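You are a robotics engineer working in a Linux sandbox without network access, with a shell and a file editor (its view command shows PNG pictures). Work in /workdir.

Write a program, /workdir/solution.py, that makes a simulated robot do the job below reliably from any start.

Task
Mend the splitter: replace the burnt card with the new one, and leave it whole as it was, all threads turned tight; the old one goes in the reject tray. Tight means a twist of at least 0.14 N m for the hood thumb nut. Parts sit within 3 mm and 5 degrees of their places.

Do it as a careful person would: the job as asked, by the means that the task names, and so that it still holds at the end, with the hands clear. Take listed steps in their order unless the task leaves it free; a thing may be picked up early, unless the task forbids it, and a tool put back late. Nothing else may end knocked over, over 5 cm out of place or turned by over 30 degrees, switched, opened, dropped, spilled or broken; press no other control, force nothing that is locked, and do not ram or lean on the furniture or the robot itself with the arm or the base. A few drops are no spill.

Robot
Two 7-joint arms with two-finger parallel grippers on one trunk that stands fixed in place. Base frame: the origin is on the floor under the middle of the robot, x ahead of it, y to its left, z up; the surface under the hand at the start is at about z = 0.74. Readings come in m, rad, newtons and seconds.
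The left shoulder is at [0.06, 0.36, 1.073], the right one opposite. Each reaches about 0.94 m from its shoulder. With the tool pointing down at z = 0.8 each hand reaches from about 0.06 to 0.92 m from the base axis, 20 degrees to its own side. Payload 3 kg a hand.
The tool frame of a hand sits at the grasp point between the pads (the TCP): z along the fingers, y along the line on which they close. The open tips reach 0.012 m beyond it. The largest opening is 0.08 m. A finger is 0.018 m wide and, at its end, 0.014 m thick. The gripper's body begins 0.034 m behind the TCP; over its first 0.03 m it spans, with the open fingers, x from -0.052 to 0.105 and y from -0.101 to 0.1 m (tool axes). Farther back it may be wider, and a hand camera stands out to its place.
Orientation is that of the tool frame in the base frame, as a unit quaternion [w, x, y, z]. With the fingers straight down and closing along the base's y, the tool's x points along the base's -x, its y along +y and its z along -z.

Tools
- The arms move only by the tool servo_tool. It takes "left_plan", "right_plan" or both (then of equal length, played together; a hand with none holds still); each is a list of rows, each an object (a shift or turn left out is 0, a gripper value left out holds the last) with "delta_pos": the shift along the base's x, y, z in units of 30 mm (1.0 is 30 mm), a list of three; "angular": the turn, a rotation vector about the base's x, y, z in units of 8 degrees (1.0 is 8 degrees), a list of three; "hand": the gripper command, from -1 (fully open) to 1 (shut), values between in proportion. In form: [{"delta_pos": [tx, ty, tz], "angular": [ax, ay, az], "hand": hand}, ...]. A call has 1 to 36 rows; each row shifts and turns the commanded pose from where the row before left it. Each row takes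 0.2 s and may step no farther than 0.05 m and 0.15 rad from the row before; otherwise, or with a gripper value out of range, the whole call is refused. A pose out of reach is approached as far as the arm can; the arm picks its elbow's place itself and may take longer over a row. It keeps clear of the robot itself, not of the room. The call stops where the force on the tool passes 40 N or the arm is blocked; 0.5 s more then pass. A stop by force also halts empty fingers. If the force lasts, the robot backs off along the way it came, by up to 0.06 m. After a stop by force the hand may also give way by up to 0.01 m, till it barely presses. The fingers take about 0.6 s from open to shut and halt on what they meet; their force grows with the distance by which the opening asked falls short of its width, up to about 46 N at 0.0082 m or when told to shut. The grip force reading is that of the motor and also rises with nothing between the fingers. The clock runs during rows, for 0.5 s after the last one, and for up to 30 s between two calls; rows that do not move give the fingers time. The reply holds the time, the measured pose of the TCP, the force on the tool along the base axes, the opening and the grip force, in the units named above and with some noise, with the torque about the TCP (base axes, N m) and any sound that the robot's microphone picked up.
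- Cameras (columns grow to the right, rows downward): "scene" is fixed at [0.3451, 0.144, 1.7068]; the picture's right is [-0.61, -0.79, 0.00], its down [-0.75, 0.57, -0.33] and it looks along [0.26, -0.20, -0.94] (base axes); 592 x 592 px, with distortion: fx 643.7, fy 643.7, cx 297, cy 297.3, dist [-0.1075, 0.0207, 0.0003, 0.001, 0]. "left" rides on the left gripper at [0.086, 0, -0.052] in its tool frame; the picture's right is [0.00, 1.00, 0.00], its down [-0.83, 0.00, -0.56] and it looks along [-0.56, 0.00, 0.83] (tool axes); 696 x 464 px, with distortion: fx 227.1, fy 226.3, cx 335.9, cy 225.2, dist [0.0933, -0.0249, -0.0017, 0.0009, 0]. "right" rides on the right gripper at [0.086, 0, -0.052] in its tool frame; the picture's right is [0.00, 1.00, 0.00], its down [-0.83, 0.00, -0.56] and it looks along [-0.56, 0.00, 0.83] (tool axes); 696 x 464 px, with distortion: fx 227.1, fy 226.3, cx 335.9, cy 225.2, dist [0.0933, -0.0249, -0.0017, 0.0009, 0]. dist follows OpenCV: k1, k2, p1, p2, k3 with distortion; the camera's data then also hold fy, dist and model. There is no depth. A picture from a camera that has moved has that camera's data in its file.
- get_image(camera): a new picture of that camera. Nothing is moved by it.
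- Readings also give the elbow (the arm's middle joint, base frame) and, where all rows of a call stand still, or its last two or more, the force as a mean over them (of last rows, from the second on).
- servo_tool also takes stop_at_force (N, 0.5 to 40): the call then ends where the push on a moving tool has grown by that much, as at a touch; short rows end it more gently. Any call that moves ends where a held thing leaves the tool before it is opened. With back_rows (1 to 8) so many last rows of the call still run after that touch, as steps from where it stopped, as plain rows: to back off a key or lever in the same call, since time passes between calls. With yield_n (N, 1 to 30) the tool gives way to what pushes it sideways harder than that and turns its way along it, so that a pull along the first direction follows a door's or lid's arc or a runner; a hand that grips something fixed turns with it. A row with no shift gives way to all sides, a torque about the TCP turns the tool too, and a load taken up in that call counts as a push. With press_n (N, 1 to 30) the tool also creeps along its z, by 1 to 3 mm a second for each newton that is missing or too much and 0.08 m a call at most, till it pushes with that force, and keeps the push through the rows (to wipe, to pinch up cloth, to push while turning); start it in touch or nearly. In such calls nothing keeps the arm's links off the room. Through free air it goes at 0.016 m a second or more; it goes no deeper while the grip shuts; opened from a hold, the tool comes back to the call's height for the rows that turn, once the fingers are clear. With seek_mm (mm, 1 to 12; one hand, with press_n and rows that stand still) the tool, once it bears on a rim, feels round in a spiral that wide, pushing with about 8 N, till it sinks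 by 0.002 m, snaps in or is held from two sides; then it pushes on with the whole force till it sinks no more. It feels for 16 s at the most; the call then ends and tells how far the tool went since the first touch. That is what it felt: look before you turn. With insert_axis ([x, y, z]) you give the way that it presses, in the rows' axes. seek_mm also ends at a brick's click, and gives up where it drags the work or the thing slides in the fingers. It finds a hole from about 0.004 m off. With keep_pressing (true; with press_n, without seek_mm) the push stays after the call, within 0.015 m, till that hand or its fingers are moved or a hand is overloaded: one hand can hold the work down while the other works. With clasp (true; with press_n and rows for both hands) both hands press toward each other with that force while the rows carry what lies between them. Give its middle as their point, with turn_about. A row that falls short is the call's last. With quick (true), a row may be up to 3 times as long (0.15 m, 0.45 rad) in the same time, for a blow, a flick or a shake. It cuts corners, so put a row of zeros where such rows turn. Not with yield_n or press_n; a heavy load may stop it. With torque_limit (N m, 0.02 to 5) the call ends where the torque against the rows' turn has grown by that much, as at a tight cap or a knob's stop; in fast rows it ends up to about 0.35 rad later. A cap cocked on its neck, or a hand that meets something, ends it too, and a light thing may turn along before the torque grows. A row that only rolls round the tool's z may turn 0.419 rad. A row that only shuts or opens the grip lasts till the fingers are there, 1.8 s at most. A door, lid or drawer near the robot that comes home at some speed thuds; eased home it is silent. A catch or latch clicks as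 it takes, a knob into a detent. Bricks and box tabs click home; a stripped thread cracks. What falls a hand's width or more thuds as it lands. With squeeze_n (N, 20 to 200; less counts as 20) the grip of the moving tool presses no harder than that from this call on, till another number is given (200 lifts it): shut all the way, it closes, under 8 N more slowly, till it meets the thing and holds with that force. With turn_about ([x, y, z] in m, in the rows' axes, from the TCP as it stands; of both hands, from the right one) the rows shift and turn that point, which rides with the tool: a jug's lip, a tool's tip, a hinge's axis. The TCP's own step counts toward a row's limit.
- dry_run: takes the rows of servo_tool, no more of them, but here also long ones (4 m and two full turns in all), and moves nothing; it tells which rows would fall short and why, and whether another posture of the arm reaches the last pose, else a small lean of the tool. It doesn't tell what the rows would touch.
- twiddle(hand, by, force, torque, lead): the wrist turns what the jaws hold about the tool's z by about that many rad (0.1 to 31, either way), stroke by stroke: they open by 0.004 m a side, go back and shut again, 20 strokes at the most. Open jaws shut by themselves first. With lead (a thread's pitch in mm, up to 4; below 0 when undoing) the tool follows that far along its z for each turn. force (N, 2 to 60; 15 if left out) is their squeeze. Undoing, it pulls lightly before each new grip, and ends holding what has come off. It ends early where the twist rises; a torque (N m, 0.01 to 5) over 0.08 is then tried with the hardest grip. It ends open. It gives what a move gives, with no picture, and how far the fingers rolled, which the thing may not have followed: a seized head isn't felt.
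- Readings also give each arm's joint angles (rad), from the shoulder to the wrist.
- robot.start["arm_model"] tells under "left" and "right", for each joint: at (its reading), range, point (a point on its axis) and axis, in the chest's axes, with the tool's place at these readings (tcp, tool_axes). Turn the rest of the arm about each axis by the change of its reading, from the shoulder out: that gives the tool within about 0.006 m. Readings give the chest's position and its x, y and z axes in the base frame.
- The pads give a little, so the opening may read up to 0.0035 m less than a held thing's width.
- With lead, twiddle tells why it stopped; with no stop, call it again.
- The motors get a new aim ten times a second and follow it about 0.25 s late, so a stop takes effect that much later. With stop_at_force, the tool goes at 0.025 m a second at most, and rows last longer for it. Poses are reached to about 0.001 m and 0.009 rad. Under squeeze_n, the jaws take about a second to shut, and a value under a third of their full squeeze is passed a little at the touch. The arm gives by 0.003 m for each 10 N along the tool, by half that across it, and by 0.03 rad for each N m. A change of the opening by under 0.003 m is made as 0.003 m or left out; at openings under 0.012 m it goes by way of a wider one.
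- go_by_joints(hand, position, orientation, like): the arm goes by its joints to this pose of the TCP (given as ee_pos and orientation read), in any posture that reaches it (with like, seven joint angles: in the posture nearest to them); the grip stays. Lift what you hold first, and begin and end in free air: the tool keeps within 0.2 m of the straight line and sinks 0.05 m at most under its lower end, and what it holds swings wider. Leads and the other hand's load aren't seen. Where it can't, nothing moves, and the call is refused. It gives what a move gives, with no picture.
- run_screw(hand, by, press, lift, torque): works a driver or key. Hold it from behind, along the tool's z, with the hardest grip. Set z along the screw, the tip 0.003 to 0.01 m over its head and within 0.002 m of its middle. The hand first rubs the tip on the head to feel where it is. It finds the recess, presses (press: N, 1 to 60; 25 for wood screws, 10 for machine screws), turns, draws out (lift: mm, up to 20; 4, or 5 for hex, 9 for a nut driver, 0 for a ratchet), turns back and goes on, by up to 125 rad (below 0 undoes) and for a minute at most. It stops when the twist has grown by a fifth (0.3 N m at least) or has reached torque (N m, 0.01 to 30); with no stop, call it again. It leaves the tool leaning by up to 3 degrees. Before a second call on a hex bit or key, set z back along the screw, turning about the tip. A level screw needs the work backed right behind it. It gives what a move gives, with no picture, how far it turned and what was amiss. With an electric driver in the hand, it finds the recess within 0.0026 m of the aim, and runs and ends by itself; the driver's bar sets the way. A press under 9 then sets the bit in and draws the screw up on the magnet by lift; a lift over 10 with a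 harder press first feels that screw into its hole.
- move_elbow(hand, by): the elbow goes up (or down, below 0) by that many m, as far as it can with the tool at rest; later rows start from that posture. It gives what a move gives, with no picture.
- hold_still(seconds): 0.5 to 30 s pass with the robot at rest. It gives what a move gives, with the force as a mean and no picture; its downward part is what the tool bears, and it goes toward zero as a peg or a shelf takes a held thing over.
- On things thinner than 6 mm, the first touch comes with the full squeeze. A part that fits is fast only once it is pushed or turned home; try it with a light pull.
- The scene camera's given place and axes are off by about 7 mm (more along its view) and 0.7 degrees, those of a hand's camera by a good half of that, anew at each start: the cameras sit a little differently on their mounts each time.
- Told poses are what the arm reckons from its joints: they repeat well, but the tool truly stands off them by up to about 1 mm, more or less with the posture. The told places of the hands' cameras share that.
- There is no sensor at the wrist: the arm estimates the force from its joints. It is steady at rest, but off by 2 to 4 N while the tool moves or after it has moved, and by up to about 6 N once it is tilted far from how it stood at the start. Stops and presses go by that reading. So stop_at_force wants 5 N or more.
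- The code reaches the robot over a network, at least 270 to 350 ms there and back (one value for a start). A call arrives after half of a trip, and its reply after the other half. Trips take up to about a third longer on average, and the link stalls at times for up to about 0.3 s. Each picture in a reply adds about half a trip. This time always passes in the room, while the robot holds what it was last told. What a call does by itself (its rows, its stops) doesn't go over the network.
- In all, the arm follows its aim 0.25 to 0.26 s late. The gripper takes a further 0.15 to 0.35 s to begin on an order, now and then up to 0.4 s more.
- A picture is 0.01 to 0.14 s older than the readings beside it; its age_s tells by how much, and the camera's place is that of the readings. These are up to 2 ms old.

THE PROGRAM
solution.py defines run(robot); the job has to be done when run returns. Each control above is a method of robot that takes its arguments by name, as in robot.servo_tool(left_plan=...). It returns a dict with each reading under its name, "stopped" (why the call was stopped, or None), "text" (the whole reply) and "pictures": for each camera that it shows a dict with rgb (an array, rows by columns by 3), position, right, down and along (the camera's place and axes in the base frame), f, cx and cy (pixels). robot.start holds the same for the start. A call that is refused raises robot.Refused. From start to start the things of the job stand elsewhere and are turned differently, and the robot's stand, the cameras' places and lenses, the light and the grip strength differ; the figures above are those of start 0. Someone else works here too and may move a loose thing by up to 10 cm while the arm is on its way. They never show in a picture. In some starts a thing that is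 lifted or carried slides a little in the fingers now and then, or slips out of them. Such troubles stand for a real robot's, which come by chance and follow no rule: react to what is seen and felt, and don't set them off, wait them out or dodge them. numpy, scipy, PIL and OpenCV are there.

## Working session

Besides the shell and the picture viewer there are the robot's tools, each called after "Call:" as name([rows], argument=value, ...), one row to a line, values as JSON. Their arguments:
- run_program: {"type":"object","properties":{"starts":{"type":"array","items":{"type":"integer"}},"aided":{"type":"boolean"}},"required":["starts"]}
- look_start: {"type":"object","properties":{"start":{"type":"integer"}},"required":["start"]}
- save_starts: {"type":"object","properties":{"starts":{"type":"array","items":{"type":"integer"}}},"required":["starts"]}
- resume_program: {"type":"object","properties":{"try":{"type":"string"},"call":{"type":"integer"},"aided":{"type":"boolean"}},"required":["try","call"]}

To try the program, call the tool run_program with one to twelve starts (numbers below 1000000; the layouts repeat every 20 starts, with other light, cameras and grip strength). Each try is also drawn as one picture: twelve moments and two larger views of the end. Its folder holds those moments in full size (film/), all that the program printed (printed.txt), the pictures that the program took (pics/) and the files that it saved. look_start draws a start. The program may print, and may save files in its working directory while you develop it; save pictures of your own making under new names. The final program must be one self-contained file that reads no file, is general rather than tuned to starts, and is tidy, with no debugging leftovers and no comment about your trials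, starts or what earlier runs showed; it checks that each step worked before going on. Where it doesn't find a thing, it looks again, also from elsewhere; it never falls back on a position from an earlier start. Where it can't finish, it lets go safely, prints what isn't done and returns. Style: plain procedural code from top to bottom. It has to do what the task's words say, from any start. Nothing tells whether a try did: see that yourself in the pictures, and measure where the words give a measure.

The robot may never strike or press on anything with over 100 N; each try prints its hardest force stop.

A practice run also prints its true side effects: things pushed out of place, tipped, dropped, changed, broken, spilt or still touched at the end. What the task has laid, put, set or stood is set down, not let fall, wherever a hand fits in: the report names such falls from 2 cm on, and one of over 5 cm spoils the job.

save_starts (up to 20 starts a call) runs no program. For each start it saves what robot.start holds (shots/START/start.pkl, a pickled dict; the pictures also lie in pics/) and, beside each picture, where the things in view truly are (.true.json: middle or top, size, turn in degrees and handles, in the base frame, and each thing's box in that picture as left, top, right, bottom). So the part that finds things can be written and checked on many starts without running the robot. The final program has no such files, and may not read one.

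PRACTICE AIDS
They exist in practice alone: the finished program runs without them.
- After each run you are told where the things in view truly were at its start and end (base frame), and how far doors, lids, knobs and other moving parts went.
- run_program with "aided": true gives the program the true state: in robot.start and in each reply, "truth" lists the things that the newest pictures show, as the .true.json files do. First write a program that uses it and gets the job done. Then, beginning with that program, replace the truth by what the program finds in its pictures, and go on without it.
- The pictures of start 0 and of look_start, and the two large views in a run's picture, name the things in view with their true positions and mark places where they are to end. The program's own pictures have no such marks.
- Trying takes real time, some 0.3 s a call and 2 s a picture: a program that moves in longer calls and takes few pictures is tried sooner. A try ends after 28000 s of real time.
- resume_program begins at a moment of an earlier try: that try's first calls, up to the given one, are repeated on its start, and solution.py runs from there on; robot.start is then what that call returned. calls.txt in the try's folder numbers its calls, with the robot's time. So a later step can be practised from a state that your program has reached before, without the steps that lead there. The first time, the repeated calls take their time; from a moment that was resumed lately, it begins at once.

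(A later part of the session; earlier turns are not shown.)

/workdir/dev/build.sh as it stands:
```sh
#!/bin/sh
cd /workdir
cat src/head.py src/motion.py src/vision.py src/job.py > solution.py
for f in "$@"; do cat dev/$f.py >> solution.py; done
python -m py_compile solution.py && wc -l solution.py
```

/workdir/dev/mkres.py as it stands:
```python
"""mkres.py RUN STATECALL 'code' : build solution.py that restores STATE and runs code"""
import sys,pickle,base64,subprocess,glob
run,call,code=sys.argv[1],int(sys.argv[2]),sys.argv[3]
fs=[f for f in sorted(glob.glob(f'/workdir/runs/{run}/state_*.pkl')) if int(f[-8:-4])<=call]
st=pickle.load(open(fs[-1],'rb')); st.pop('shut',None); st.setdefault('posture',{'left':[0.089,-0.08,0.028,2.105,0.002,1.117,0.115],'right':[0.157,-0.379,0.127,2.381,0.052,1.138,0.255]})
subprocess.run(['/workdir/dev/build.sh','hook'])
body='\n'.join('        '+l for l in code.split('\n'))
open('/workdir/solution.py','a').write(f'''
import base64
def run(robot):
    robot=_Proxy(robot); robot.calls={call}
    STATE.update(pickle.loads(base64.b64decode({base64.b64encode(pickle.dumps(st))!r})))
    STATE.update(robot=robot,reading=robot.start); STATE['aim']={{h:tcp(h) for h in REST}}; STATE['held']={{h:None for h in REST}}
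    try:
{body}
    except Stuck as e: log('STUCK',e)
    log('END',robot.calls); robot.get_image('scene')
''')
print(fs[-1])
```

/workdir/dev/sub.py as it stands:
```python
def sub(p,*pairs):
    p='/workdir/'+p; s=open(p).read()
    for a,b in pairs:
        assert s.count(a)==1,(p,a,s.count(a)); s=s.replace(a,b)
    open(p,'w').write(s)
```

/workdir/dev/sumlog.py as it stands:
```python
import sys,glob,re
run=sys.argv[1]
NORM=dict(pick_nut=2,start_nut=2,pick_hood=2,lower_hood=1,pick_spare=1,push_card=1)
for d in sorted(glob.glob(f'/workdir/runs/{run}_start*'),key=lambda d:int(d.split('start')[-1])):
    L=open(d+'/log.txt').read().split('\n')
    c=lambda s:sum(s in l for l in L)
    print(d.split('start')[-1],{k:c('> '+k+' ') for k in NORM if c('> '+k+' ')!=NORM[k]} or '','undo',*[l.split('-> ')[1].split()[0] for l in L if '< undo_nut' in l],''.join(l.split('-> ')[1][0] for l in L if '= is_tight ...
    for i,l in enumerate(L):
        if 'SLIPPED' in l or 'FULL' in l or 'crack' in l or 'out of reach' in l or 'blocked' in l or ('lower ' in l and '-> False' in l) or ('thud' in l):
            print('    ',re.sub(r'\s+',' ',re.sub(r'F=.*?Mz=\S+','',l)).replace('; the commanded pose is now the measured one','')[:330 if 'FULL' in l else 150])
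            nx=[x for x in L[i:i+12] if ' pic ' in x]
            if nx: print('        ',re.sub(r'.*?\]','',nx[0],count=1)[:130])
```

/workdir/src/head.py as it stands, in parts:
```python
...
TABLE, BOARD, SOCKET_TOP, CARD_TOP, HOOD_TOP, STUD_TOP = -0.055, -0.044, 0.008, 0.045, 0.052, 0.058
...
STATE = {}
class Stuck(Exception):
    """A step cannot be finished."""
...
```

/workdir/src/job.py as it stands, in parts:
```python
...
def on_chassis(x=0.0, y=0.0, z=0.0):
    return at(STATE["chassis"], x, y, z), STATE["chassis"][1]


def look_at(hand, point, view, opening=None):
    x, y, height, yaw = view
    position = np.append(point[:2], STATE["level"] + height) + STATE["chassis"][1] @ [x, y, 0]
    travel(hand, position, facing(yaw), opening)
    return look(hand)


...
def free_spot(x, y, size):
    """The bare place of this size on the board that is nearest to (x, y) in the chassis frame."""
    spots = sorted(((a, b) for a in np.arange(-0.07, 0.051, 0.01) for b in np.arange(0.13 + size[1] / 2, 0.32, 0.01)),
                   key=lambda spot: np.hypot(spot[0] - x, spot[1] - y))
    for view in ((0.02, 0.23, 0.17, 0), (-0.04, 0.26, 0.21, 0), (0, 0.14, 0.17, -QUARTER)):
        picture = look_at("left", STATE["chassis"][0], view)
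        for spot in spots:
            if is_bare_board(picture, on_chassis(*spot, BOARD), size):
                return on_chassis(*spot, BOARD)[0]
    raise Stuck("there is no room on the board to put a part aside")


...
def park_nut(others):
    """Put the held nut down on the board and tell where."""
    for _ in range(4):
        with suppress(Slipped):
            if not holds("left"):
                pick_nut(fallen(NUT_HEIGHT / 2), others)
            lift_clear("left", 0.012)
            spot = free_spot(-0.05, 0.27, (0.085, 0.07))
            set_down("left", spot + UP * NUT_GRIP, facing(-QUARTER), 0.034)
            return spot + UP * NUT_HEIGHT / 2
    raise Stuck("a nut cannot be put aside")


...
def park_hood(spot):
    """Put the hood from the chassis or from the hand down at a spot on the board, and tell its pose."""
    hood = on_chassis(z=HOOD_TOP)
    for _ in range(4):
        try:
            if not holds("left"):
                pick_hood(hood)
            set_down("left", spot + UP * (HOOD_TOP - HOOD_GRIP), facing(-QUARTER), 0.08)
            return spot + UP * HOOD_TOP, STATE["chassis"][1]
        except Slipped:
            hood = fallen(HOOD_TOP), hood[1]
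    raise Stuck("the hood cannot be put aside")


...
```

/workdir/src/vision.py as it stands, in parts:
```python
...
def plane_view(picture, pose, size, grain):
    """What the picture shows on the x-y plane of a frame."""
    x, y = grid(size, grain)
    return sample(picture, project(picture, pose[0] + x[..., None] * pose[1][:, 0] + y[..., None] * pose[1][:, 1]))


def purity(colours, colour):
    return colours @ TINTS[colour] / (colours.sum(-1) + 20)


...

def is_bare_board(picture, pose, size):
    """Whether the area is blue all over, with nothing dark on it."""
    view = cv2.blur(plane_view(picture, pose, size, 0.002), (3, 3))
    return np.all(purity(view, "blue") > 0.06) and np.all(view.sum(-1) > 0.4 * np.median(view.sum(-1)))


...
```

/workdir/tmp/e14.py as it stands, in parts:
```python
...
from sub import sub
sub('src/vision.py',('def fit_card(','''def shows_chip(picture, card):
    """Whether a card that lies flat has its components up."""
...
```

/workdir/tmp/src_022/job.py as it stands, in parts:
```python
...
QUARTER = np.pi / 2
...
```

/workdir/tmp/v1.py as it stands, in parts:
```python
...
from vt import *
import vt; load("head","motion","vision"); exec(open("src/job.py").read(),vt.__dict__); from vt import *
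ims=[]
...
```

Call:
run_program(starts=[232,233,234,235,236,237,238,239,244,245,246,247], aided=true)

```text
start 232: the program ran to its end; ended at 380 s after 196 calls; force stops 0; side effects: none; picture: runs/061_start232/film.png
truly, at the start (base frame, m): card hood middle [0.715, 0.07, 0.821], turned -90.0 degrees; card middle [0.68, -0.093, 0.777], turned -90.0 degrees; hood thumb nut middle [0.715, 0.126, 0.852], turned -90.0 degrees; hood thumb nut middle [0.715, 0.014, 0.852], turned -90.0 degrees; reject tray top [0.755, -0.185, 0.755], turned -90.0 degrees; splitter chassis middle [0.713, 0.07, 0.802], turned -90.0 degrees; reject tray middle [0.755, -0.185, 0.762], turned -90.0 degrees; repair board middle [0.725, 0.07, 0.751], turned -90.0 degrees
truly, at the end (base frame, m): card hood middle [0.714, 0.071, 0.821], turned -90.0 degrees; card middle [0.68, -0.092, 0.777], turned -90.0 degrees; hood thumb nut middle [0.663, 0.337, 0.756], turned 99.0 degrees; hood thumb nut middle [0.712, 0.337, 0.756], turned 102.0 degrees; reject tray top [0.755, -0.185, 0.755], turned -90.0 degrees; reject tray middle [0.755, -0.185, 0.762], turned -90.0 degrees
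Stopped: there is no room on the board to put a part aside. Not done: open the splitter; put the burnt card in the reject tray; seat the new card; refit the hood; tighten the nuts.

start 233: the program ran to its end; ended at 393 s after 196 calls; force stops 0; side effects: none; picture: runs/061_start233/film.png
truly, at the start (base frame, m): card hood middle [0.615, 0.12, 0.821], turned -90.0 degrees; card middle [0.58, -0.043, 0.777], turned -90.0 degrees; hood thumb nut middle [0.615, 0.176, 0.852], turned -90.0 degrees; hood thumb nut middle [0.615, 0.064, 0.852], turned -90.0 degrees; reject tray top [0.575, -0.136, 0.755], turned 157.0 degrees; splitter chassis middle [0.613, 0.12, 0.802], turned -90.0 degrees; reject tray middle [0.575, -0.136, 0.762], turned 157.0 degrees; repair board middle [0.625, 0.12, 0.751], turned -90.0 degrees; splitter leaflet middle [0.867, 0.167, 0.873], turned -93.0 degrees
truly, at the end (base frame, m): card hood middle [0.615, 0.12, 0.821], turned -90.0 degrees; card middle [0.58, -0.043, 0.777], turned -90.0 degrees; hood thumb nut middle [0.564, 0.384, 0.756], turned 100.0 degrees; hood thumb nut middle [0.615, 0.385, 0.756], turned 107.0 degrees; reject tray top [0.575, -0.136, 0.755], turned 157.0 degrees; reject tray middle [0.575, -0.136, 0.762], turned 157.0 degrees; splitter chassis middle [0.614, 0.12, 0.802], turned -90.0 degrees; repair board middle [0.625, 0.12, 0.751], turned -90.0 degrees
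Stopped: there is no room on the board to put a part aside. Not done: open the splitter; put the burnt card in the reject tray; seat the new card; refit the hood; tighten the nuts.

start 234: the program ran to its end; ended at 867 s after 458 calls; force stops 1, the hardest at 40 N; side effects: none; picture: runs/061_start234/film.png
truly, at the start (base frame, m): card hood middle [0.665, 0.07, 0.821], turned -90.0 degrees; card middle [0.63, -0.093, 0.777], turned -90.0 degrees; hood thumb nut middle [0.665, 0.126, 0.852], turned -90.0 degrees; hood thumb nut middle [0.665, 0.014, 0.852], turned -90.0 degrees; reject tray top [0.683, -0.168, 0.755], turned 16.0 degrees; splitter chassis middle [0.663, 0.07, 0.802], turned -90.0 degrees; reject tray middle [0.683, -0.168, 0.762], turned 16.0 degrees; repair board middle [0.675, 0.07, 0.751], turned -90.0 degrees
truly, at the end (base frame, m): card hood middle [0.664, 0.072, 0.821], turned -90.0 degrees; hood thumb nut middle [0.664, 0.127, 0.852], turned -24.0 degrees; hood thumb nut middle [0.663, 0.015, 0.852], turned -13.0 degrees; burnt card middle [0.689, -0.167, 0.759], turned -178.0 degrees; reject tray top [0.683, -0.167, 0.755], turned 16.0 degrees; reject tray middle [0.683, -0.167, 0.762], turned 16.0 degrees
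The splitter is mended.

start 235: the program ran to its end; ended at 925 s after 484 calls; force stops 1, the hardest at 40 N; side effects: none; picture: runs/061_start235/film.png
truly, at the start (base frame, m): card hood middle [0.615, 0.12, 0.821], turned -90.0 degrees; card middle [0.58, -0.043, 0.777], turned -90.0 degrees; hood thumb nut middle [0.615, 0.176, 0.852], turned -90.0 degrees; hood thumb nut middle [0.615, 0.064, 0.852], turned -90.0 degrees; reject tray top [0.538, -0.127, 0.755], turned 81.0 degrees; reject tray middle [0.538, -0.127, 0.762], turned 81.0 degrees; splitter chassis middle [0.613, 0.12, 0.802], turned -90.0 degrees; repair board middle [0.625, 0.12, 0.751], turned -90.0 degrees; splitter leaflet middle [0.866, 0.118, 0.873], turned -91.0 degrees
truly, at the end (base frame, m): card hood middle [0.615, 0.121, 0.821], turned -90.0 degrees; hood thumb nut middle [0.614, 0.177, 0.852], turned -24.0 degrees; hood thumb nut middle [0.614, 0.065, 0.852], turned -15.0 degrees; burnt card middle [0.543, -0.127, 0.759], turned 179.0 degrees; reject tray top [0.538, -0.127, 0.755], turned 81.0 degrees; reject tray middle [0.538, -0.127, 0.762], turned 81.0 degrees; splitter chassis middle [0.612, 0.121, 0.802], turned -90.0 degrees; repair board middle [0.625, 0.12, 0.751], turned -90.0 degrees
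The splitter is mended.

start 236: the program ran to its end; ended at 902 s after 480 calls; force stops 0; side effects: none; picture: runs/061_start236/film.png
truly, at the start (base frame, m): card hood middle [0.615, 0.12, 0.821], turned -90.0 degrees; card middle [0.58, -0.043, 0.777], turned -90.0 degrees; hood thumb nut middle [0.615, 0.176, 0.852], turned -90.0 degrees; hood thumb nut middle [0.615, 0.064, 0.852], turned -90.0 degrees; reject tray top [0.655, -0.135, 0.755], turned -90.0 degrees; reject tray middle [0.655, -0.135, 0.762], turned -90.0 degrees; splitter chassis middle [0.613, 0.12, 0.802], turned -90.0 degrees; repair board middle [0.625, 0.12, 0.751], turned -90.0 degrees
truly, at the end (base frame, m): card hood middle [0.616, 0.12, 0.821], turned -90.0 degrees; hood thumb nut middle [0.616, 0.064, 0.852], turned -68.0 degrees; hood thumb nut middle [0.617, 0.176, 0.852], turned -18.0 degrees; burnt card middle [0.662, -0.137, 0.759], turned -179.0 degrees; reject tray top [0.656, -0.135, 0.755], turned -90.0 degrees; reject tray middle [0.656, -0.135, 0.762], turned -90.0 degrees; splitter chassis middle [0.615, 0.12, 0.802], turned -90.0 degrees; repair board middle [0.626, 0.12, 0.751], turned -90.0 degrees
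The splitter is mended.

start 237: the program ran to its end; ended at 894 s after 460 calls; force stops 1, the hardest at 40 N; side effects: none; picture: runs/061_start237/film.png
truly, at the start (base frame, m): card hood middle [0.665, 0.07, 0.821], turned -90.0 degrees; card middle [0.63, -0.093, 0.777], turned -90.0 degrees; hood thumb nut middle [0.665, 0.126, 0.852], turned -90.0 degrees; hood thumb nut middle [0.665, 0.014, 0.852], turned -90.0 degrees; reject tray top [0.598, -0.163, 0.755], turned 179.0 degrees; reject tray middle [0.598, -0.163, 0.762], turned 179.0 degrees; splitter chassis middle [0.663, 0.07, 0.802], turned -90.0 degrees; repair board middle [0.675, 0.07, 0.751], turned -90.0 degrees
truly, at the end (base frame, m): card hood middle [0.666, 0.07, 0.821], turned -90.0 degrees; hood thumb nut middle [0.666, 0.127, 0.852], turned -21.0 degrees; hood thumb nut middle [0.666, 0.015, 0.852], turned -13.0 degrees; burnt card middle [0.605, -0.164, 0.759], turned -179.0 degrees; reject tray top [0.599, -0.163, 0.755], turned 179.0 degrees; reject tray middle [0.599, -0.163, 0.762], turned 179.0 degrees
The splitter is mended.

start 238: the program ran to its end; ended at 918 s after 466 calls; force stops 0; side effects: none; picture: runs/061_start238/film.png
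truly, at the start (base frame, m): card hood middle [0.615, 0.12, 0.821], turned -90.0 degrees; card middle [0.58, -0.043, 0.777], turned -90.0 degrees; hood thumb nut middle [0.615, 0.176, 0.852], turned -90.0 degrees; hood thumb nut middle [0.615, 0.064, 0.852], turned -90.0 degrees; reject tray top [0.655, -0.135, 0.755], turned -90.0 degrees; reject tray middle [0.655, -0.135, 0.762], turned -90.0 degrees; splitter chassis middle [0.613, 0.12, 0.802], turned -90.0 degrees; repair board middle [0.625, 0.12, 0.751], turned -90.0 degrees; splitter leaflet middle [0.857, 0.043, 0.873], turned -90.0 degrees
truly, at the end (base frame, m): card hood middle [0.617, 0.12, 0.821], turned -90.0 degrees; hood thumb nut middle [0.616, 0.177, 0.852], turned -24.0 degrees; hood thumb nut middle [0.617, 0.065, 0.852], turned -22.0 degrees; burnt card middle [0.662, -0.138, 0.759], turned -178.0 degrees; reject tray top [0.656, -0.135, 0.755], turned -90.0 degrees; reject tray middle [0.656, -0.135, 0.762], turned -90.0 degrees; splitter chassis middle [0.615, 0.121, 0.802], turned -90.0 degrees; repair board middle [0.626, 0.12, 0.751], turned -90.0 degrees
The splitter is mended.

start 239: the program ran to its end; ended at 373 s after 196 calls; force stops 0; side effects: none; picture: runs/061_start239/film.png
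truly, at the start (base frame, m): card hood middle [0.615, 0.12, 0.821], turned -90.0 degrees; card middle [0.58, -0.043, 0.777], turned -90.0 degrees; hood thumb nut middle [0.615, 0.176, 0.852], turned -90.0 degrees; hood thumb nut middle [0.615, 0.064, 0.852], turned -90.0 degrees; reject tray top [0.553, -0.129, 0.755], turned 111.0 degrees; splitter chassis middle [0.613, 0.12, 0.802], turned -90.0 degrees; repair board middle [0.625, 0.12, 0.751], turned -90.0 degrees; reject tray middle [0.553, -0.129, 0.762], turned 111.0 degrees; splitter leaflet middle [0.852, 0.196, 0.873], turned -88.0 degrees
truly, at the end (base frame, m): card hood middle [0.615, 0.121, 0.821], turned -90.0 degrees; card middle [0.581, -0.042, 0.777], turned -90.0 degrees; hood thumb nut middle [0.565, 0.386, 0.756], turned 100.0 degrees; hood thumb nut middle [0.618, 0.386, 0.756], turned 103.0 degrees; reject tray top [0.554, -0.129, 0.755], turned 111.0 degrees; reject tray middle [0.554, -0.129, 0.762], turned 111.0 degrees; splitter chassis middle [0.613, 0.121, 0.802], turned -90.0 degrees; repair board middle [0.625, 0.12, 0.751], turned -90.0 degrees
Stopped: there is no room on the board to put a part aside. Not done: open the splitter; put the burnt card in the reject tray; seat the new card; refit the hood; tighten the nuts.

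start 244: the program ran to its end; ended at 871 s after 457 calls; force stops 0; side effects: none; picture: runs/061_start244/film.png
truly, at the start (base frame, m): card hood middle [0.615, 0.12, 0.821], turned -90.0 degrees; card middle [0.58, -0.043, 0.777], turned -90.0 degrees; hood thumb nut middle [0.615, 0.176, 0.852], turned -90.0 degrees; hood thumb nut middle [0.615, 0.064, 0.852], turned -90.0 degrees; reject tray top [0.572, -0.122, 0.755], turned -157.0 degrees; reject tray middle [0.572, -0.122, 0.762], turned -157.0 degrees; splitter chassis middle [0.613, 0.12, 0.802], turned -90.0 degrees; repair board middle [0.625, 0.12, 0.751], turned -90.0 degrees
truly, at the end (base frame, m): card hood middle [0.618, 0.12, 0.821], turned -90.0 degrees; hood thumb nut middle [0.617, 0.176, 0.852], turned -25.0 degrees; hood thumb nut middle [0.617, 0.064, 0.852], turned -22.0 degrees; burnt card middle [0.58, -0.123, 0.759], turned -177.0 degrees; reject tray top [0.573, -0.122, 0.755], turned -157.0 degrees; reject tray middle [0.573, -0.122, 0.762], turned -157.0 degrees; splitter chassis middle [0.615, 0.12, 0.802], turned -90.0 degrees; repair board middle [0.626, 0.12, 0.751], turned -90.0 degrees
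The splitter is mended.

start 245: the program ran to its end; ended at 889 s after 461 calls; force stops 0; side effects: none; picture: runs/061_start245/film.png
truly, at the start (base frame, m): card hood middle [0.615, 0.07, 0.821], turned -90.0 degrees; card middle [0.58, -0.093, 0.777], turned -90.0 degrees; hood thumb nut middle [0.615, 0.126, 0.852], turned -90.0 degrees; hood thumb nut middle [0.615, 0.014, 0.852], turned -90.0 degrees; reject tray top [0.574, -0.162, 0.755], turned 178.0 degrees; reject tray middle [0.574, -0.162, 0.762], turned 178.0 degrees; splitter chassis middle [0.613, 0.07, 0.802], turned -90.0 degrees; repair board middle [0.625, 0.07, 0.751], turned -90.0 degrees; splitter leaflet middle [0.862, 0.094, 0.873], turned -85.0 degrees
truly, at the end (base frame, m): card hood middle [0.617, 0.071, 0.821], turned -90.0 degrees; hood thumb nut middle [0.616, 0.126, 0.852], turned -37.0 degrees; hood thumb nut middle [0.617, 0.014, 0.852], turned -6.0 degrees; burnt card middle [0.58, -0.164, 0.759], turned -178.0 degrees; reject tray top [0.575, -0.162, 0.755], turned 178.0 degrees; reject tray middle [0.575, -0.162, 0.762], turned 178.0 degrees; splitter chassis middle [0.615, 0.07, 0.802], turned -90.0 degrees
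The splitter is mended.

start 246: the program ran to its end; ended at 442 s after 232 calls; force stops 0; side effects: none; picture: runs/061_start246/film.png
truly, at the start (base frame, m): card hood middle [0.665, 0.12, 0.821], turned -90.0 degrees; card middle [0.63, -0.043, 0.777], turned -90.0 degrees; hood thumb nut middle [0.665, 0.176, 0.852], turned -90.0 degrees; hood thumb nut middle [0.665, 0.064, 0.852], turned -90.0 degrees; reject tray top [0.626, -0.135, 0.755], turned 177.0 degrees; reject tray middle [0.626, -0.135, 0.762], turned 177.0 degrees; splitter chassis middle [0.663, 0.12, 0.802], turned -90.0 degrees; repair board middle [0.675, 0.12, 0.751], turned -90.0 degrees
truly, at the end (base frame, m): card hood middle [0.666, 0.121, 0.821], turned -90.0 degrees; card middle [0.63, -0.042, 0.777], turned -90.0 degrees; hood thumb nut middle [0.615, 0.387, 0.756], turned 104.0 degrees; hood thumb nut middle [0.667, 0.386, 0.756], turned 148.0 degrees; reject tray top [0.627, -0.135, 0.755], turned 177.0 degrees; reject tray middle [0.627, -0.135, 0.762], turned 177.0 degrees; splitter chassis middle [0.664, 0.121, 0.802], turned -90.0 degrees
Stopped: there is no room on the board to put a part aside. Not done: open the splitter; put the burnt card in the reject tray; seat the new card; refit the hood; tighten the nuts.

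start 247: the program ran to its end; ended at 374 s after 196 calls; force stops 0; side effects: none; picture: runs/061_start247/film.png
truly, at the start (base frame, m): card hood middle [0.665, 0.12, 0.821], turned -90.0 degrees; card middle [0.63, -0.043, 0.777], turned -90.0 degrees; hood thumb nut middle [0.665, 0.176, 0.852], turned -90.0 degrees; hood thumb nut middle [0.665, 0.064, 0.852], turned -90.0 degrees; reject tray top [0.705, -0.135, 0.755], turned -90.0 degrees; reject tray middle [0.705, -0.135, 0.762], turned -90.0 degrees; splitter chassis middle [0.663, 0.12, 0.802], turned -90.0 degrees; repair board middle [0.675, 0.12, 0.751], turned -90.0 degrees
truly, at the end (base frame, m): card hood middle [0.665, 0.12, 0.821], turned -90.0 degrees; card middle [0.63, -0.043, 0.777], turned -90.0 degrees; hood thumb nut middle [0.615, 0.385, 0.756], turned 99.0 degrees; hood thumb nut middle [0.665, 0.386, 0.756], turned 107.0 degrees; reject tray top [0.705, -0.135, 0.755], turned -90.0 degrees; reject tray middle [0.705, -0.135, 0.762], turned -90.0 degrees; splitter chassis middle [0.663, 0.12, 0.802], turned -90.0 degrees
Stopped: there is no room on the board to put a part aside. Not done: open the splitter; put the burnt card in the reject tray; seat the new card; refit the hood; tighten the nuts.
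```

```bash
cd /workdir && python dev/sumlog.py 061 | cut -c1-260; python - <<'E'
import sys; sys.path.insert(0,'dev')
from sub import sub
sub('src/job.py',
('''    """The bare place of this size on the board that is nearest to (x, y) in the chassis frame."""
    spots = sorted(((a, b) for a in np.arange(-0.07, 0.051, 0.01) for b in np.arange(0.13 + size[1] / 2, 0.32, 0.01)),
                   key=lambda spot: np.hypot(spot[0] - x, spot[1] - y))
    for view in ((0.02, 0.23, 0.17, 0), (-0.04, 0.26, 0.21, 0), (0, 0.14, 0.17, -QUARTER)):
        picture = look_at("left", STATE["chassis"][0], view)
        for spot in spots:
            if is_bare_board(picture, on_chassis(*spot, BOARD), size):
                return on_chassis(*spot, BOARD)[0]
    raise Stuck("there is no room on the board to put a part aside")
''','''    """A bare place of this size, near (x, y) in the chassis frame: on the board, or else on the table before it."""
    rows = np.arange(0.13 + size[1] / 2, 0.32, 0.01)
    board = [(a, b, BOARD) for a in np.arange(-0.07, 0.051, 0.01) for b in rows]
    table = [(-0.16, b, TABLE) for b in rows]
    for spots, view in ((board, (0.02, 0.23, 0.17, 0)), (board, (-0.04, 0.26, 0.21, 0)),
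                        (board, (0, 0.14, 0.17, -QUARTER)), (table, (-0.14, 0.23, 0.17, 0))):
        picture = look_at("left", STATE["chassis"][0], view)
        for spot in sorted(spots, key=lambda spot: np.hypot(3 * (spot[0] - x), spot[1] - y)):
            if is_bare(picture, on_chassis(*spot), size, spots is board):
                return on_chassis(*spot)[0]
    raise Stuck("there is no room to put a part aside")
'''),
('free_spot(-0.05, 0.27, (0.085, 0.07))','free_spot(-0.05, 0.264, (0.085, 0.07))'),
('"""Put the held nut down on the board and tell where."""','"""Put the held nut aside and tell where."""'),
('down at a spot on the board, and tell its pose','down at a spot, and tell its pose'))
sub('src/vision.py',
('''def is_bare_board(picture, pose, size):
    """Whether the area is blue all over, with nothing dark on it."""
    view = cv2.blur(plane_view(picture, pose, size, 0.002), (3, 3))
    return np.all(purity(view, "blue") > 0.06) and''','''def is_bare(picture, pose, size, blue):
    """Whether the area is all blue board, or all table, with nothing dark on it."""
    view = cv2.blur(plane_view(picture, pose, size, 0.002), (3, 3))
    return np.all((purity(view, "blue") > 0.06) == blue) and'''))
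E
grep -n "free_spot" runs/061_start232/log.txt | cut -c1-120
python dev/mkres.py 061_start232 186 "hood = park_hood(free_spot(0.02, 0.24, (0.1, 0.15)))
sight_chassis('left'); colour=burnt_colour(); withdraw('left'); pull_card(colour); burnt=discard_card(colour); seat_card(colour,burnt); withdraw('right'); refit_hood(hood)"
```

```text
232 {'pick_nut': 0, 'start_nut': 0, 'pick_hood': 0, 'lower_hood': 0, 'pick_spare': 0, 'push_card': 0} undo 9 9 
233 {'pick_nut': 0, 'start_nut': 0, 'pick_hood': 0, 'lower_hood': 0, 'pick_spare': 0, 'push_card': 0} undo 9 9 
234  undo 9 9 TT 06 05 seek_mm:1
      345.5 FULL ['stopped in row 13 (left hand): the force on the tool passed its limit at 40 N (the readings are from after the stop)']
          nut[614, 285, 756]y108t0
235 {'pick_hood': 3, 'lower_hood': 2} undo 9 9 TT 06 07 seek_mm:1
      350.5 FULL ['stopped in row 12 (left hand): the force on the tool passed its limit at 40 N (the readings are from after the stop)']
          nut[563, 336, 756]y110t0
      554.8 SLIPPED l p=[619.9 194.2 907.9]r[ -0.3 0.1 -90.2] w=0.0016 g=0.0 ['stopped in row 5 (left hand): the held thing left the tool'] call 308
          hood[624, 257, 804]y-113t23 BURNT[543, -127, 759]y179t90
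236  undo 9 9 TT 06 06
      592.6 SLIPPED l p=[567.4 385.2 769.4]r[ -0.1 -0.1 -89.5] w=0.0 g=30.0 [] call 330
          nut[651, 358, 756]y58t0
237  undo 9 9 TT 04 04
      364.0 FULL ['stopped in row 13 (left hand): the force on the tool passed its limit at 40 N (the readings are from after the stop)']
          nut[616, 285, 756]y107t0
238  undo 9 9 TFT 01 02
239 {'pick_nut': 0, 'start_nut': 0, 'pick_hood': 0, 'lower_hood': 0, 'pick_spare': 0, 'push_card': 0} undo 9 9 
244  undo 9 9 TT 05 03
245  undo 9 9 TT 04 01 seek_mm:1
246 {'start_nut': 0, 'pick_hood': 0, 'lower_hood': 0, 'pick_spare': 0, 'push_card': 0} undo 9 9 
      348.8 SLIPPED l p=[676.6 370.1 932.8]r[ -0.1 -0.2 -49.9] w=0.0 g=41.4 ['heard: thud', 'stopped in row 7 (left hand): the held thing left the tool'] c
          nut[680, 364, 756]y153t0
      373.2 SLIPPED l p=[680.2 364.9 801.4]r[ 0.3 -0.4 -90.2] w=0.0 g=40.9 ['stopped in row 3 (left hand): the held thing left the tool'] call 192
          nut[681, 365, 756]y150t0
247 {'pick_nut': 0, 'start_nut': 0, 'pick_hood': 0, 'lower_hood': 0, 'pick_spare': 0, 'push_card': 0} undo 9 9 
60: 214.4    > free_spot -0.0500 0.2700 . call 116
62: 218.8    < free_spot -> [663.1 335.7 750.2] l p=[733.8 301.6 964.6]r[-0.1  0.   0.5] F=[0.1, -0.8, 0.6] Mz=-0.1 w=0.
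83: 337.8    > free_spot -0.0500 0.2700 . call 172
85: 342.7    < free_spot -> [712.4 336.1 750.2] l p=[732.6 301.3 963.8]r[0.2 0.1 0.2] F=[0.6, -1.5, -1.4] Mz=0.02 w=0.01
90: 356.5  > free_spot 0.0200 0.2400 . call 182
1302 solution.py
/workdir/runs/061_start232/state_0186.pkl
```

```bash
cd /workdir && for s in 234 235 237; do grep -h -B2 -A4 FULL runs/061_start$s/log.txt | grep -v FULL | cut -c1-200; echo; done; grep -h -A8 "> park_nut" runs/061_start244/log.txt | grep "touch" | cut -c1-200
```

```text
 336.7      pic 18 call 176 left [0.2531, 0.429, 1.3271] nut[684, 301, 960]y-162t0(in l [-0.3 -0.6  4.5])
 336.7    < free_spot -> [614.3 286.3 751.2] l p=[683.7 301.6 964.5]r[ 0.1 -0.2 -0.1] F=[0.1, 0.3, -0.6] Mz=0.14 w=0.0187 g=50.0
 345.5    EV l p=[613.8 285.3 763.3]r[ -0.   -0.  -90.1] F=[0.5, 0.2, 0.5] Mz=0.05 w=0.0187 g=50.4 {'stop_at_force': 6} ['stopped in row 13 (left hand): the force on the tool passed its limit at 40 N 
 346.9    = touch left 0.0500 -> True l p=[613.7 285.4 763.3]r[ -0.  -0. -90.] F=[0.3, 0.7, 0.5] Mz=0.0 w=0.0187 g=50.0
 348.3    = grip left 0.0340 -> None l p=[613.7 285.3 763.3]r[ -0.  -0. -90.] F=[0.4, 0.9, 0.6] Mz=0.02 w=0.0336 g=0.1
 350.2    = set_down left 0.0340 -> None l p=[613.3 285.7 782.8]r[  0.1   0.1 -90.1] F=[0.1, 0.9, -0.2] Mz=0.02 w=0.0336 g=0.1

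 341.6      pic 18 call 176 left [0.2069, 0.4259, 1.3568] nut[634, 350, 962]y-160t0(in l [0.5 0.4 4. ])
 341.6    < free_spot -> [564.1 335.  751.1] l p=[634.5 349.6 966. ]r[-0.2  0.1  0.3] F=[0.6, -1.6, -1.7] Mz=0.03 w=0.0187 g=43.0
 350.5    EV l p=[563.3 335.6 763.6]r[  0.1   0.1 -90.2] F=[0.8, -0.8, -1.2] Mz=0.04 w=0.0187 g=43.3 {'stop_at_force': 6} ['stopped in row 12 (left hand): the force on the tool passed its limit at 40 
 351.9    = touch left 0.0500 -> True l p=[563.2 335.5 763.6]r[  0.1   0.1 -90.2] F=[0.7, -0.8, -0.6] Mz=0.07 w=0.0187 g=43.3
 353.3    = grip left 0.0340 -> None l p=[563.2 335.6 763.6]r[  0.1   0.1 -90.2] F=[0.6, -1.0, -1.3] Mz=0.07 w=0.0337 g=0.0
 355.2    = set_down left 0.0340 -> None l p=[563.2 335.6 782.9]r[  0.1   0.1 -90.2] F=[1.0, -1.4, -0.8] Mz=-0.07 w=0.0337 g=0.1

 354.9      pic 18 call 176 left [0.256, 0.4341, 1.3239] hood[666, 70, 821]y-90t0 nut[687, 301, 962]y-162t0(in l [-0.4  0.   3.5]) chassis[664, 70, 802]y-90t0
 354.9    < free_spot -> [616.  285.6 751.1] l p=[686.6 301.  965.5]r[-0.3 -0.2 -0.1] F=[-0.5, -1.4, 1.4] Mz=-0.01 w=0.0189 g=41.3
 364.0    EV l p=[615.8 285.3 763.3]r[ -0.    0.3 -90.2] F=[-0.8, -0.4, 1.4] Mz=0.15 w=0.0189 g=40.6 {'stop_at_force': 6} ['stopped in row 13 (left hand): the force on the tool passed its limit at 40 
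 365.4    = touch left 0.0500 -> True l p=[615.7 285.3 763.3]r[ -0.    0.3 -90.2] F=[-1.4, -0.2, 0.8] Mz=0.09 w=0.0189 g=40.5
 366.7    = grip left 0.0340 -> None l p=[615.8 285.4 763.3]r[ -0.    0.3 -90.2] F=[-1.1, -0.5, 0.9] Mz=0.06 w=0.0337 g=0.1
 368.6    = set_down left 0.0340 -> None l p=[615.7 285.1 782.9]r[ -0.    0.3 -90.2] F=[-0.8, -1.5, 0.2] Mz=0.0 w=0.0337 g=0.1

 230.3    = touch left 0.0500 -> True l p=[567.3 384.2 763.3]r[ -0.   -0.  -90.4] F=[1.8, 0.2, 3.8] Mz=-0.13 w=0.019 g=41.8
 353.3    = touch left 0.0500 -> True l p=[568.4 335.6 763.4]r[ -0.1   0.1 -90.4] F=[0.9, -0.4, 1.3] Mz=0.03 w=0.0187 g=40.9
```

Call:
resume_program(try="061_start232", call=186, aided=true)

```text
start 232: the program ran to its end; ended at 600 s after 144 calls; force stops 0; side effects: none; picture: runs/062_start232/film.png
truly, at the start (base frame, m): card hood middle [0.715, 0.07, 0.821], turned -90.0 degrees; card middle [0.68, -0.093, 0.777], turned -90.0 degrees; hood thumb nut middle [0.715, 0.126, 0.852], turned -90.0 degrees; hood thumb nut middle [0.715, 0.014, 0.852], turned -90.0 degrees; reject tray top [0.755, -0.185, 0.755], turned -90.0 degrees; splitter chassis middle [0.713, 0.07, 0.802], turned -90.0 degrees; reject tray middle [0.755, -0.185, 0.762], turned -90.0 degrees; repair board middle [0.725, 0.07, 0.751], turned -90.0 degrees
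truly, at the end (base frame, m): card hood middle [0.715, 0.072, 0.821], turned -90.0 degrees; hood thumb nut middle [0.663, 0.337, 0.756], turned 99.0 degrees; hood thumb nut middle [0.712, 0.337, 0.756], turned 102.0 degrees; burnt card middle [0.76, -0.186, 0.759], turned -179.0 degrees; reject tray top [0.755, -0.184, 0.755], turned -90.0 degrees; splitter chassis middle [0.713, 0.071, 0.802], turned -90.0 degrees; repair board middle [0.725, 0.071, 0.751], turned -90.0 degrees; splitter leaflet middle [0.964, 0.085, 0.873], turned -88.0 degrees; reject tray middle [0.755, -0.184, 0.762], turned -90.0 degrees
```

```bash
cd /workdir && grep "free_spot ->\|park_hood ->" runs/062_start232/log.txt | cut -c1-100; dev/build.sh hook
```

```text
 379.5  < free_spot -> [552.6 305.2 739.2] l p=[573.6 300.6 964.5]r[ 0.1 -0.1  0.2] F=[-0.7, -1.4, -
 407.9  < park_hood -> [552.6 305.2 791.2]r[-0.  -0.   0.3] l p=[552.4 305.4 795.2]r[ -0.3  -0.1 -89
1302 solution.py
```

Call:
run_program(starts=[252,253,259,266,267,268,269,270,271,260,261,262], aided=true)

```text
start 252: the program ran to its end; ended at 1004 s after 537 calls; force stops 0; side effects: none; picture: runs/063_start252/film.png
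truly, at the start (base frame, m): card hood middle [0.715, 0.07, 0.821], turned -90.0 degrees; card middle [0.68, -0.093, 0.777], turned -90.0 degrees; hood thumb nut middle [0.715, 0.126, 0.852], turned -90.0 degrees; hood thumb nut middle [0.715, 0.014, 0.852], turned -90.0 degrees; reject tray top [0.755, -0.185, 0.755], turned -90.0 degrees; reject tray middle [0.755, -0.185, 0.762], turned -90.0 degrees; splitter chassis middle [0.713, 0.07, 0.802], turned -90.0 degrees
truly, at the end (base frame, m): card hood middle [0.717, 0.07, 0.821], turned -90.0 degrees; hood thumb nut middle [0.716, 0.126, 0.852], turned 2.0 degrees; hood thumb nut middle [0.716, 0.014, 0.852], turned 40.0 degrees; burnt card middle [0.762, -0.186, 0.759], turned -177.0 degrees; reject tray top [0.756, -0.185, 0.755], turned -90.0 degrees; reject tray middle [0.756, -0.185, 0.762], turned -90.0 degrees
The splitter is mended.

start 253: the program ran to its end; ended at 893 s after 458 calls; force stops 0; side effects: none; picture: runs/063_start253/film.png
truly, at the start (base frame, m): card hood middle [0.615, 0.12, 0.821], turned -90.0 degrees; card middle [0.58, -0.043, 0.777], turned -90.0 degrees; hood thumb nut middle [0.615, 0.176, 0.852], turned -90.0 degrees; hood thumb nut middle [0.615, 0.064, 0.852], turned -90.0 degrees; reject tray top [0.575, -0.136, 0.755], turned 157.0 degrees; splitter chassis middle [0.613, 0.12, 0.802], turned -90.0 degrees; repair board middle [0.625, 0.12, 0.751], turned -90.0 degrees; reject tray middle [0.575, -0.136, 0.762], turned 157.0 degrees; splitter leaflet middle [0.867, 0.167, 0.873], turned -93.0 degrees
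truly, at the end (base frame, m): card hood middle [0.617, 0.12, 0.821], turned -90.0 degrees; hood thumb nut middle [0.616, 0.176, 0.852], turned -25.0 degrees; hood thumb nut middle [0.616, 0.064, 0.852], turned -8.0 degrees; burnt card middle [0.581, -0.136, 0.759], turned 180.0 degrees; reject tray top [0.576, -0.136, 0.755], turned 157.0 degrees; reject tray middle [0.576, -0.136, 0.762], turned 157.0 degrees; splitter chassis middle [0.614, 0.12, 0.802], turned -90.0 degrees; repair board middle [0.626, 0.12, 0.751], turned -90.0 degrees
The splitter is mended.

start 259: the program ran to its end; ended at 882 s after 458 calls; force stops 0; side effects: none; picture: runs/063_start259/film.png
truly, at the start (base frame, m): card hood middle [0.615, 0.12, 0.821], turned -90.0 degrees; card middle [0.58, -0.043, 0.777], turned -90.0 degrees; hood thumb nut middle [0.615, 0.176, 0.852], turned -90.0 degrees; hood thumb nut middle [0.615, 0.064, 0.852], turned -90.0 degrees; reject tray top [0.553, -0.129, 0.755], turned 111.0 degrees; reject tray middle [0.553, -0.129, 0.762], turned 111.0 degrees; splitter chassis middle [0.613, 0.12, 0.802], turned -90.0 degrees; repair board middle [0.625, 0.12, 0.751], turned -90.0 degrees; splitter leaflet middle [0.852, 0.196, 0.873], turned -88.0 degrees
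truly, at the end (base frame, m): card hood middle [0.617, 0.121, 0.821], turned -91.0 degrees; hood thumb nut middle [0.617, 0.177, 0.852], turned -20.0 degrees; hood thumb nut middle [0.616, 0.065, 0.852], turned -6.0 degrees; burnt card middle [0.558, -0.129, 0.759], turned -176.0 degrees; reject tray top [0.554, -0.128, 0.755], turned 111.0 degrees; reject tray middle [0.554, -0.128, 0.762], turned 111.0 degrees; splitter chassis middle [0.615, 0.121, 0.802], turned -91.0 degrees; repair board middle [0.626, 0.121, 0.751], turned -90.0 degrees
The splitter is mended.

start 266: the program ran to its end; ended at 890 s after 459 calls; force stops 0; side effects: none; picture: runs/063_start266/film.png
truly, at the start (base frame, m): card hood middle [0.665, 0.12, 0.821], turned -90.0 degrees; card middle [0.63, -0.043, 0.777], turned -90.0 degrees; hood thumb nut middle [0.665, 0.176, 0.852], turned -90.0 degrees; hood thumb nut middle [0.665, 0.064, 0.852], turned -90.0 degrees; reject tray top [0.626, -0.135, 0.755], turned 177.0 degrees; reject tray middle [0.626, -0.135, 0.762], turned 177.0 degrees; splitter chassis middle [0.663, 0.12, 0.802], turned -90.0 degrees; repair board middle [0.675, 0.12, 0.751], turned -90.0 degrees; splitter leaflet middle [0.917, 0.155, 0.873], turned -83.0 degrees
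truly, at the end (base frame, m): card hood middle [0.665, 0.121, 0.821], turned -91.0 degrees; hood thumb nut middle [0.665, 0.177, 0.852], turned -13.0 degrees; hood thumb nut middle [0.664, 0.065, 0.852], turned -11.0 degrees; burnt card middle [0.634, -0.135, 0.759], turned -178.0 degrees; reject tray top [0.626, -0.134, 0.755], turned 177.0 degrees; reject tray middle [0.626, -0.134, 0.762], turned 177.0 degrees; splitter chassis middle [0.663, 0.121, 0.802], turned -91.0 degrees
The splitter is mended.

start 267: the program ran to its end; ended at 949 s after 474 calls; force stops 0; side effects: none; picture: runs/063_start267/film.png
truly, at the start (base frame, m): card hood middle [0.665, 0.12, 0.821], turned -90.0 degrees; card middle [0.63, -0.043, 0.777], turned -90.0 degrees; hood thumb nut middle [0.665, 0.176, 0.852], turned -90.0 degrees; hood thumb nut middle [0.665, 0.064, 0.852], turned -90.0 degrees; reject tray top [0.705, -0.135, 0.755], turned -90.0 degrees; splitter chassis middle [0.663, 0.12, 0.802], turned -90.0 degrees; reject tray middle [0.705, -0.135, 0.762], turned -90.0 degrees; repair board middle [0.675, 0.12, 0.751], turned -90.0 degrees
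truly, at the end (base frame, m): card hood middle [0.666, 0.119, 0.821], turned -90.0 degrees; hood thumb nut middle [0.666, 0.176, 0.852], turned -14.0 degrees; hood thumb nut middle [0.666, 0.064, 0.852], turned -23.0 degrees; burnt card middle [0.711, -0.136, 0.759], turned -179.0 degrees; reject tray top [0.706, -0.135, 0.755], turned -90.0 degrees; reject tray middle [0.706, -0.135, 0.762], turned -90.0 degrees; splitter chassis middle [0.664, 0.12, 0.802], turned -90.0 degrees
The splitter is mended.

start 268: the program ran to its end; ended at 865 s after 459 calls; force stops 0; side effects: none; picture: runs/063_start268/film.png
truly, at the start (base frame, m): card hood middle [0.615, 0.12, 0.821], turned -90.0 degrees; card middle [0.58, -0.043, 0.777], turned -90.0 degrees; hood thumb nut middle [0.615, 0.176, 0.852], turned -90.0 degrees; hood thumb nut middle [0.615, 0.064, 0.852], turned -90.0 degrees; reject tray top [0.655, -0.135, 0.755], turned -90.0 degrees; reject tray middle [0.655, -0.135, 0.762], turned -90.0 degrees; splitter chassis middle [0.613, 0.12, 0.802], turned -90.0 degrees; repair board middle [0.625, 0.12, 0.751], turned -90.0 degrees; splitter leaflet middle [0.863, 0.182, 0.873], turned -95.0 degrees
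truly, at the end (base frame, m): card hood middle [0.616, 0.121, 0.821], turned -90.0 degrees; hood thumb nut middle [0.616, 0.176, 0.852], turned -13.0 degrees; hood thumb nut middle [0.615, 0.064, 0.852], turned -2.0 degrees; burnt card middle [0.659, -0.135, 0.759], turned -178.0 degrees; reject tray top [0.655, -0.135, 0.755], turned -90.0 degrees; reject tray middle [0.655, -0.135, 0.762], turned -90.0 degrees; splitter chassis middle [0.614, 0.12, 0.802], turned -90.0 degrees; repair board middle [0.625, 0.12, 0.751], turned -90.0 degrees
The splitter is mended.

start 269: the program ran to its end; ended at 947 s after 477 calls; force stops 0; side effects: none; picture: runs/063_start269/film.png
truly, at the start (base frame, m): card hood middle [0.615, 0.12, 0.821], turned -90.0 degrees; card middle [0.58, -0.043, 0.777], turned -90.0 degrees; hood thumb nut middle [0.615, 0.176, 0.852], turned -90.0 degrees; hood thumb nut middle [0.615, 0.064, 0.852], turned -90.0 degrees; reject tray top [0.655, -0.135, 0.755], turned -90.0 degrees; reject tray middle [0.655, -0.135, 0.762], turned -90.0 degrees; splitter chassis middle [0.613, 0.12, 0.802], turned -90.0 degrees; repair board middle [0.625, 0.12, 0.751], turned -90.0 degrees
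truly, at the end (base frame, m): card hood middle [0.616, 0.12, 0.821], turned -90.0 degrees; hood thumb nut middle [0.616, 0.175, 0.852], turned -26.0 degrees; hood thumb nut middle [0.616, 0.063, 0.852], turned 15.0 degrees; burnt card middle [0.66, -0.137, 0.759], turned -179.0 degrees; reject tray top [0.656, -0.135, 0.755], turned -90.0 degrees; reject tray middle [0.656, -0.135, 0.762], turned -90.0 degrees; splitter chassis middle [0.614, 0.119, 0.802], turned -90.0 degrees; repair board middle [0.626, 0.12, 0.751], turned -90.0 degrees
The splitter is mended.

start 270: the program ran to its end; ended at 863 s after 459 calls; force stops 0; side effects: none; picture: runs/063_start270/film.png
truly, at the start (base frame, m): card hood middle [0.615, 0.12, 0.821], turned -90.0 degrees; card middle [0.58, -0.043, 0.777], turned -90.0 degrees; hood thumb nut middle [0.615, 0.176, 0.852], turned -90.0 degrees; hood thumb nut middle [0.615, 0.064, 0.852], turned -90.0 degrees; reject tray top [0.655, -0.135, 0.755], turned -90.0 degrees; reject tray middle [0.655, -0.135, 0.762], turned -90.0 degrees; splitter chassis middle [0.613, 0.12, 0.802], turned -90.0 degrees; repair board middle [0.625, 0.12, 0.751], turned -90.0 degrees; splitter leaflet middle [0.847, 0.111, 0.873], turned -89.0 degrees
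truly, at the end (base frame, m): card hood middle [0.615, 0.119, 0.821], turned -90.0 degrees; hood thumb nut middle [0.615, 0.175, 0.852], turned -13.0 degrees; hood thumb nut middle [0.615, 0.063, 0.852], turned -11.0 degrees; burnt card middle [0.659, -0.136, 0.759], turned -179.0 degrees; reject tray top [0.655, -0.136, 0.755], turned -90.0 degrees; reject tray middle [0.655, -0.136, 0.762], turned -90.0 degrees; splitter chassis middle [0.613, 0.119, 0.802], turned -90.0 degrees; repair board middle [0.625, 0.119, 0.751], turned -90.0 degrees
The splitter is mended.

start 271: the program ran to its end; ended at 906 s after 459 calls; force stops 0; side effects: none; picture: runs/063_start271/film.png
truly, at the start (base frame, m): card hood middle [0.615, 0.12, 0.821], turned -90.0 degrees; card middle [0.58, -0.043, 0.777], turned -90.0 degrees; hood thumb nut middle [0.615, 0.176, 0.852], turned -90.0 degrees; hood thumb nut middle [0.615, 0.064, 0.852], turned -90.0 degrees; reject tray top [0.655, -0.135, 0.755], turned -90.0 degrees; reject tray middle [0.655, -0.135, 0.762], turned -90.0 degrees; splitter chassis middle [0.613, 0.12, 0.802], turned -90.0 degrees; repair board middle [0.625, 0.12, 0.751], turned -90.0 degrees; splitter leaflet middle [0.864, 0.122, 0.873], turned -95.0 degrees
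truly, at the end (base frame, m): card hood middle [0.614, 0.12, 0.821], turned -90.0 degrees; hood thumb nut middle [0.614, 0.176, 0.852], turned -20.0 degrees; hood thumb nut middle [0.614, 0.064, 0.852], turned -11.0 degrees; burnt card middle [0.661, -0.135, 0.759], turned -179.0 degrees; reject tray top [0.655, -0.135, 0.755], turned -90.0 degrees; reject tray middle [0.655, -0.135, 0.762], turned -90.0 degrees; splitter chassis middle [0.612, 0.12, 0.802], turned -90.0 degrees; repair board middle [0.625, 0.12, 0.751], turned -90.0 degrees
The splitter is mended.

start 260: the program ran to its end; ended at 875 s after 459 calls; force stops 0; side effects: none; picture: runs/063_start260/film.png
truly, at the start (base frame, m): card hood middle [0.615, 0.07, 0.821], turned -90.0 degrees; card middle [0.58, -0.093, 0.777], turned -90.0 degrees; hood thumb nut middle [0.615, 0.126, 0.852], turned -90.0 degrees; hood thumb nut middle [0.615, 0.014, 0.852], turned -90.0 degrees; reject tray top [0.655, -0.185, 0.755], turned -90.0 degrees; splitter chassis middle [0.613, 0.07, 0.802], turned -90.0 degrees; reject tray middle [0.655, -0.185, 0.762], turned -90.0 degrees; repair board middle [0.625, 0.07, 0.751], turned -90.0 degrees
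truly, at the end (base frame, m): card hood middle [0.613, 0.07, 0.821], turned -90.0 degrees; hood thumb nut middle [0.614, 0.126, 0.852], turned -27.0 degrees; hood thumb nut middle [0.613, 0.014, 0.852], turned -10.0 degrees; burnt card middle [0.659, -0.184, 0.759], turned -179.0 degrees; reject tray top [0.655, -0.185, 0.755], turned -90.0 degrees; reject tray middle [0.655, -0.185, 0.762], turned -90.0 degrees; splitter chassis middle [0.612, 0.07, 0.802], turned -90.0 degrees
The splitter is mended.

start 261: the program ran to its end; ended at 865 s after 459 calls; force stops 0; side effects: none; picture: runs/063_start261/film.png
truly, at the start (base frame, m): card hood middle [0.665, 0.12, 0.821], turned -90.0 degrees; card middle [0.63, -0.043, 0.777], turned -90.0 degrees; hood thumb nut middle [0.665, 0.176, 0.852], turned -90.0 degrees; hood thumb nut middle [0.665, 0.064, 0.852], turned -90.0 degrees; reject tray top [0.627, -0.141, 0.755], turned -129.0 degrees; reject tray middle [0.627, -0.141, 0.762], turned -129.0 degrees; splitter chassis middle [0.663, 0.12, 0.802], turned -90.0 degrees; repair board middle [0.675, 0.12, 0.751], turned -90.0 degrees
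truly, at the end (base frame, m): card hood middle [0.664, 0.119, 0.821], turned -90.0 degrees; hood thumb nut middle [0.665, 0.176, 0.852], turned -21.0 degrees; hood thumb nut middle [0.665, 0.064, 0.852], turned -21.0 degrees; burnt card middle [0.632, -0.142, 0.759], turned -175.0 degrees; reject tray top [0.627, -0.141, 0.755], turned -129.0 degrees; reject tray middle [0.627, -0.141, 0.762], turned -129.0 degrees; splitter chassis middle [0.663, 0.12, 0.802], turned -90.0 degrees
The splitter is mended.

start 262: the program ran to its end; ended at 896 s after 459 calls; force stops 0; side effects: none; picture: runs/063_start262/film.png
truly, at the start (base frame, m): card hood middle [0.615, 0.12, 0.821], turned -90.0 degrees; card middle [0.58, -0.043, 0.777], turned -90.0 degrees; hood thumb nut middle [0.615, 0.176, 0.852], turned -90.0 degrees; hood thumb nut middle [0.615, 0.064, 0.852], turned -90.0 degrees; reject tray top [0.655, -0.135, 0.755], turned -90.0 degrees; splitter chassis middle [0.613, 0.12, 0.802], turned -90.0 degrees; reject tray middle [0.655, -0.135, 0.762], turned -90.0 degrees; repair board middle [0.625, 0.12, 0.751], turned -90.0 degrees; splitter leaflet middle [0.861, 0.069, 0.873], turned -93.0 degrees
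truly, at the end (base frame, m): card hood middle [0.616, 0.12, 0.821], turned -90.0 degrees; hood thumb nut middle [0.616, 0.176, 0.852], turned -7.0 degrees; hood thumb nut middle [0.616, 0.064, 0.852], turned -10.0 degrees; burnt card middle [0.661, -0.136, 0.759], turned -179.0 degrees; reject tray top [0.656, -0.135, 0.755], turned -90.0 degrees; reject tray middle [0.656, -0.135, 0.762], turned -90.0 degrees; splitter chassis middle [0.614, 0.12, 0.802], turned -90.0 degrees; repair board middle [0.626, 0.12, 0.751], turned -90.0 degrees
The splitter is mended.
```

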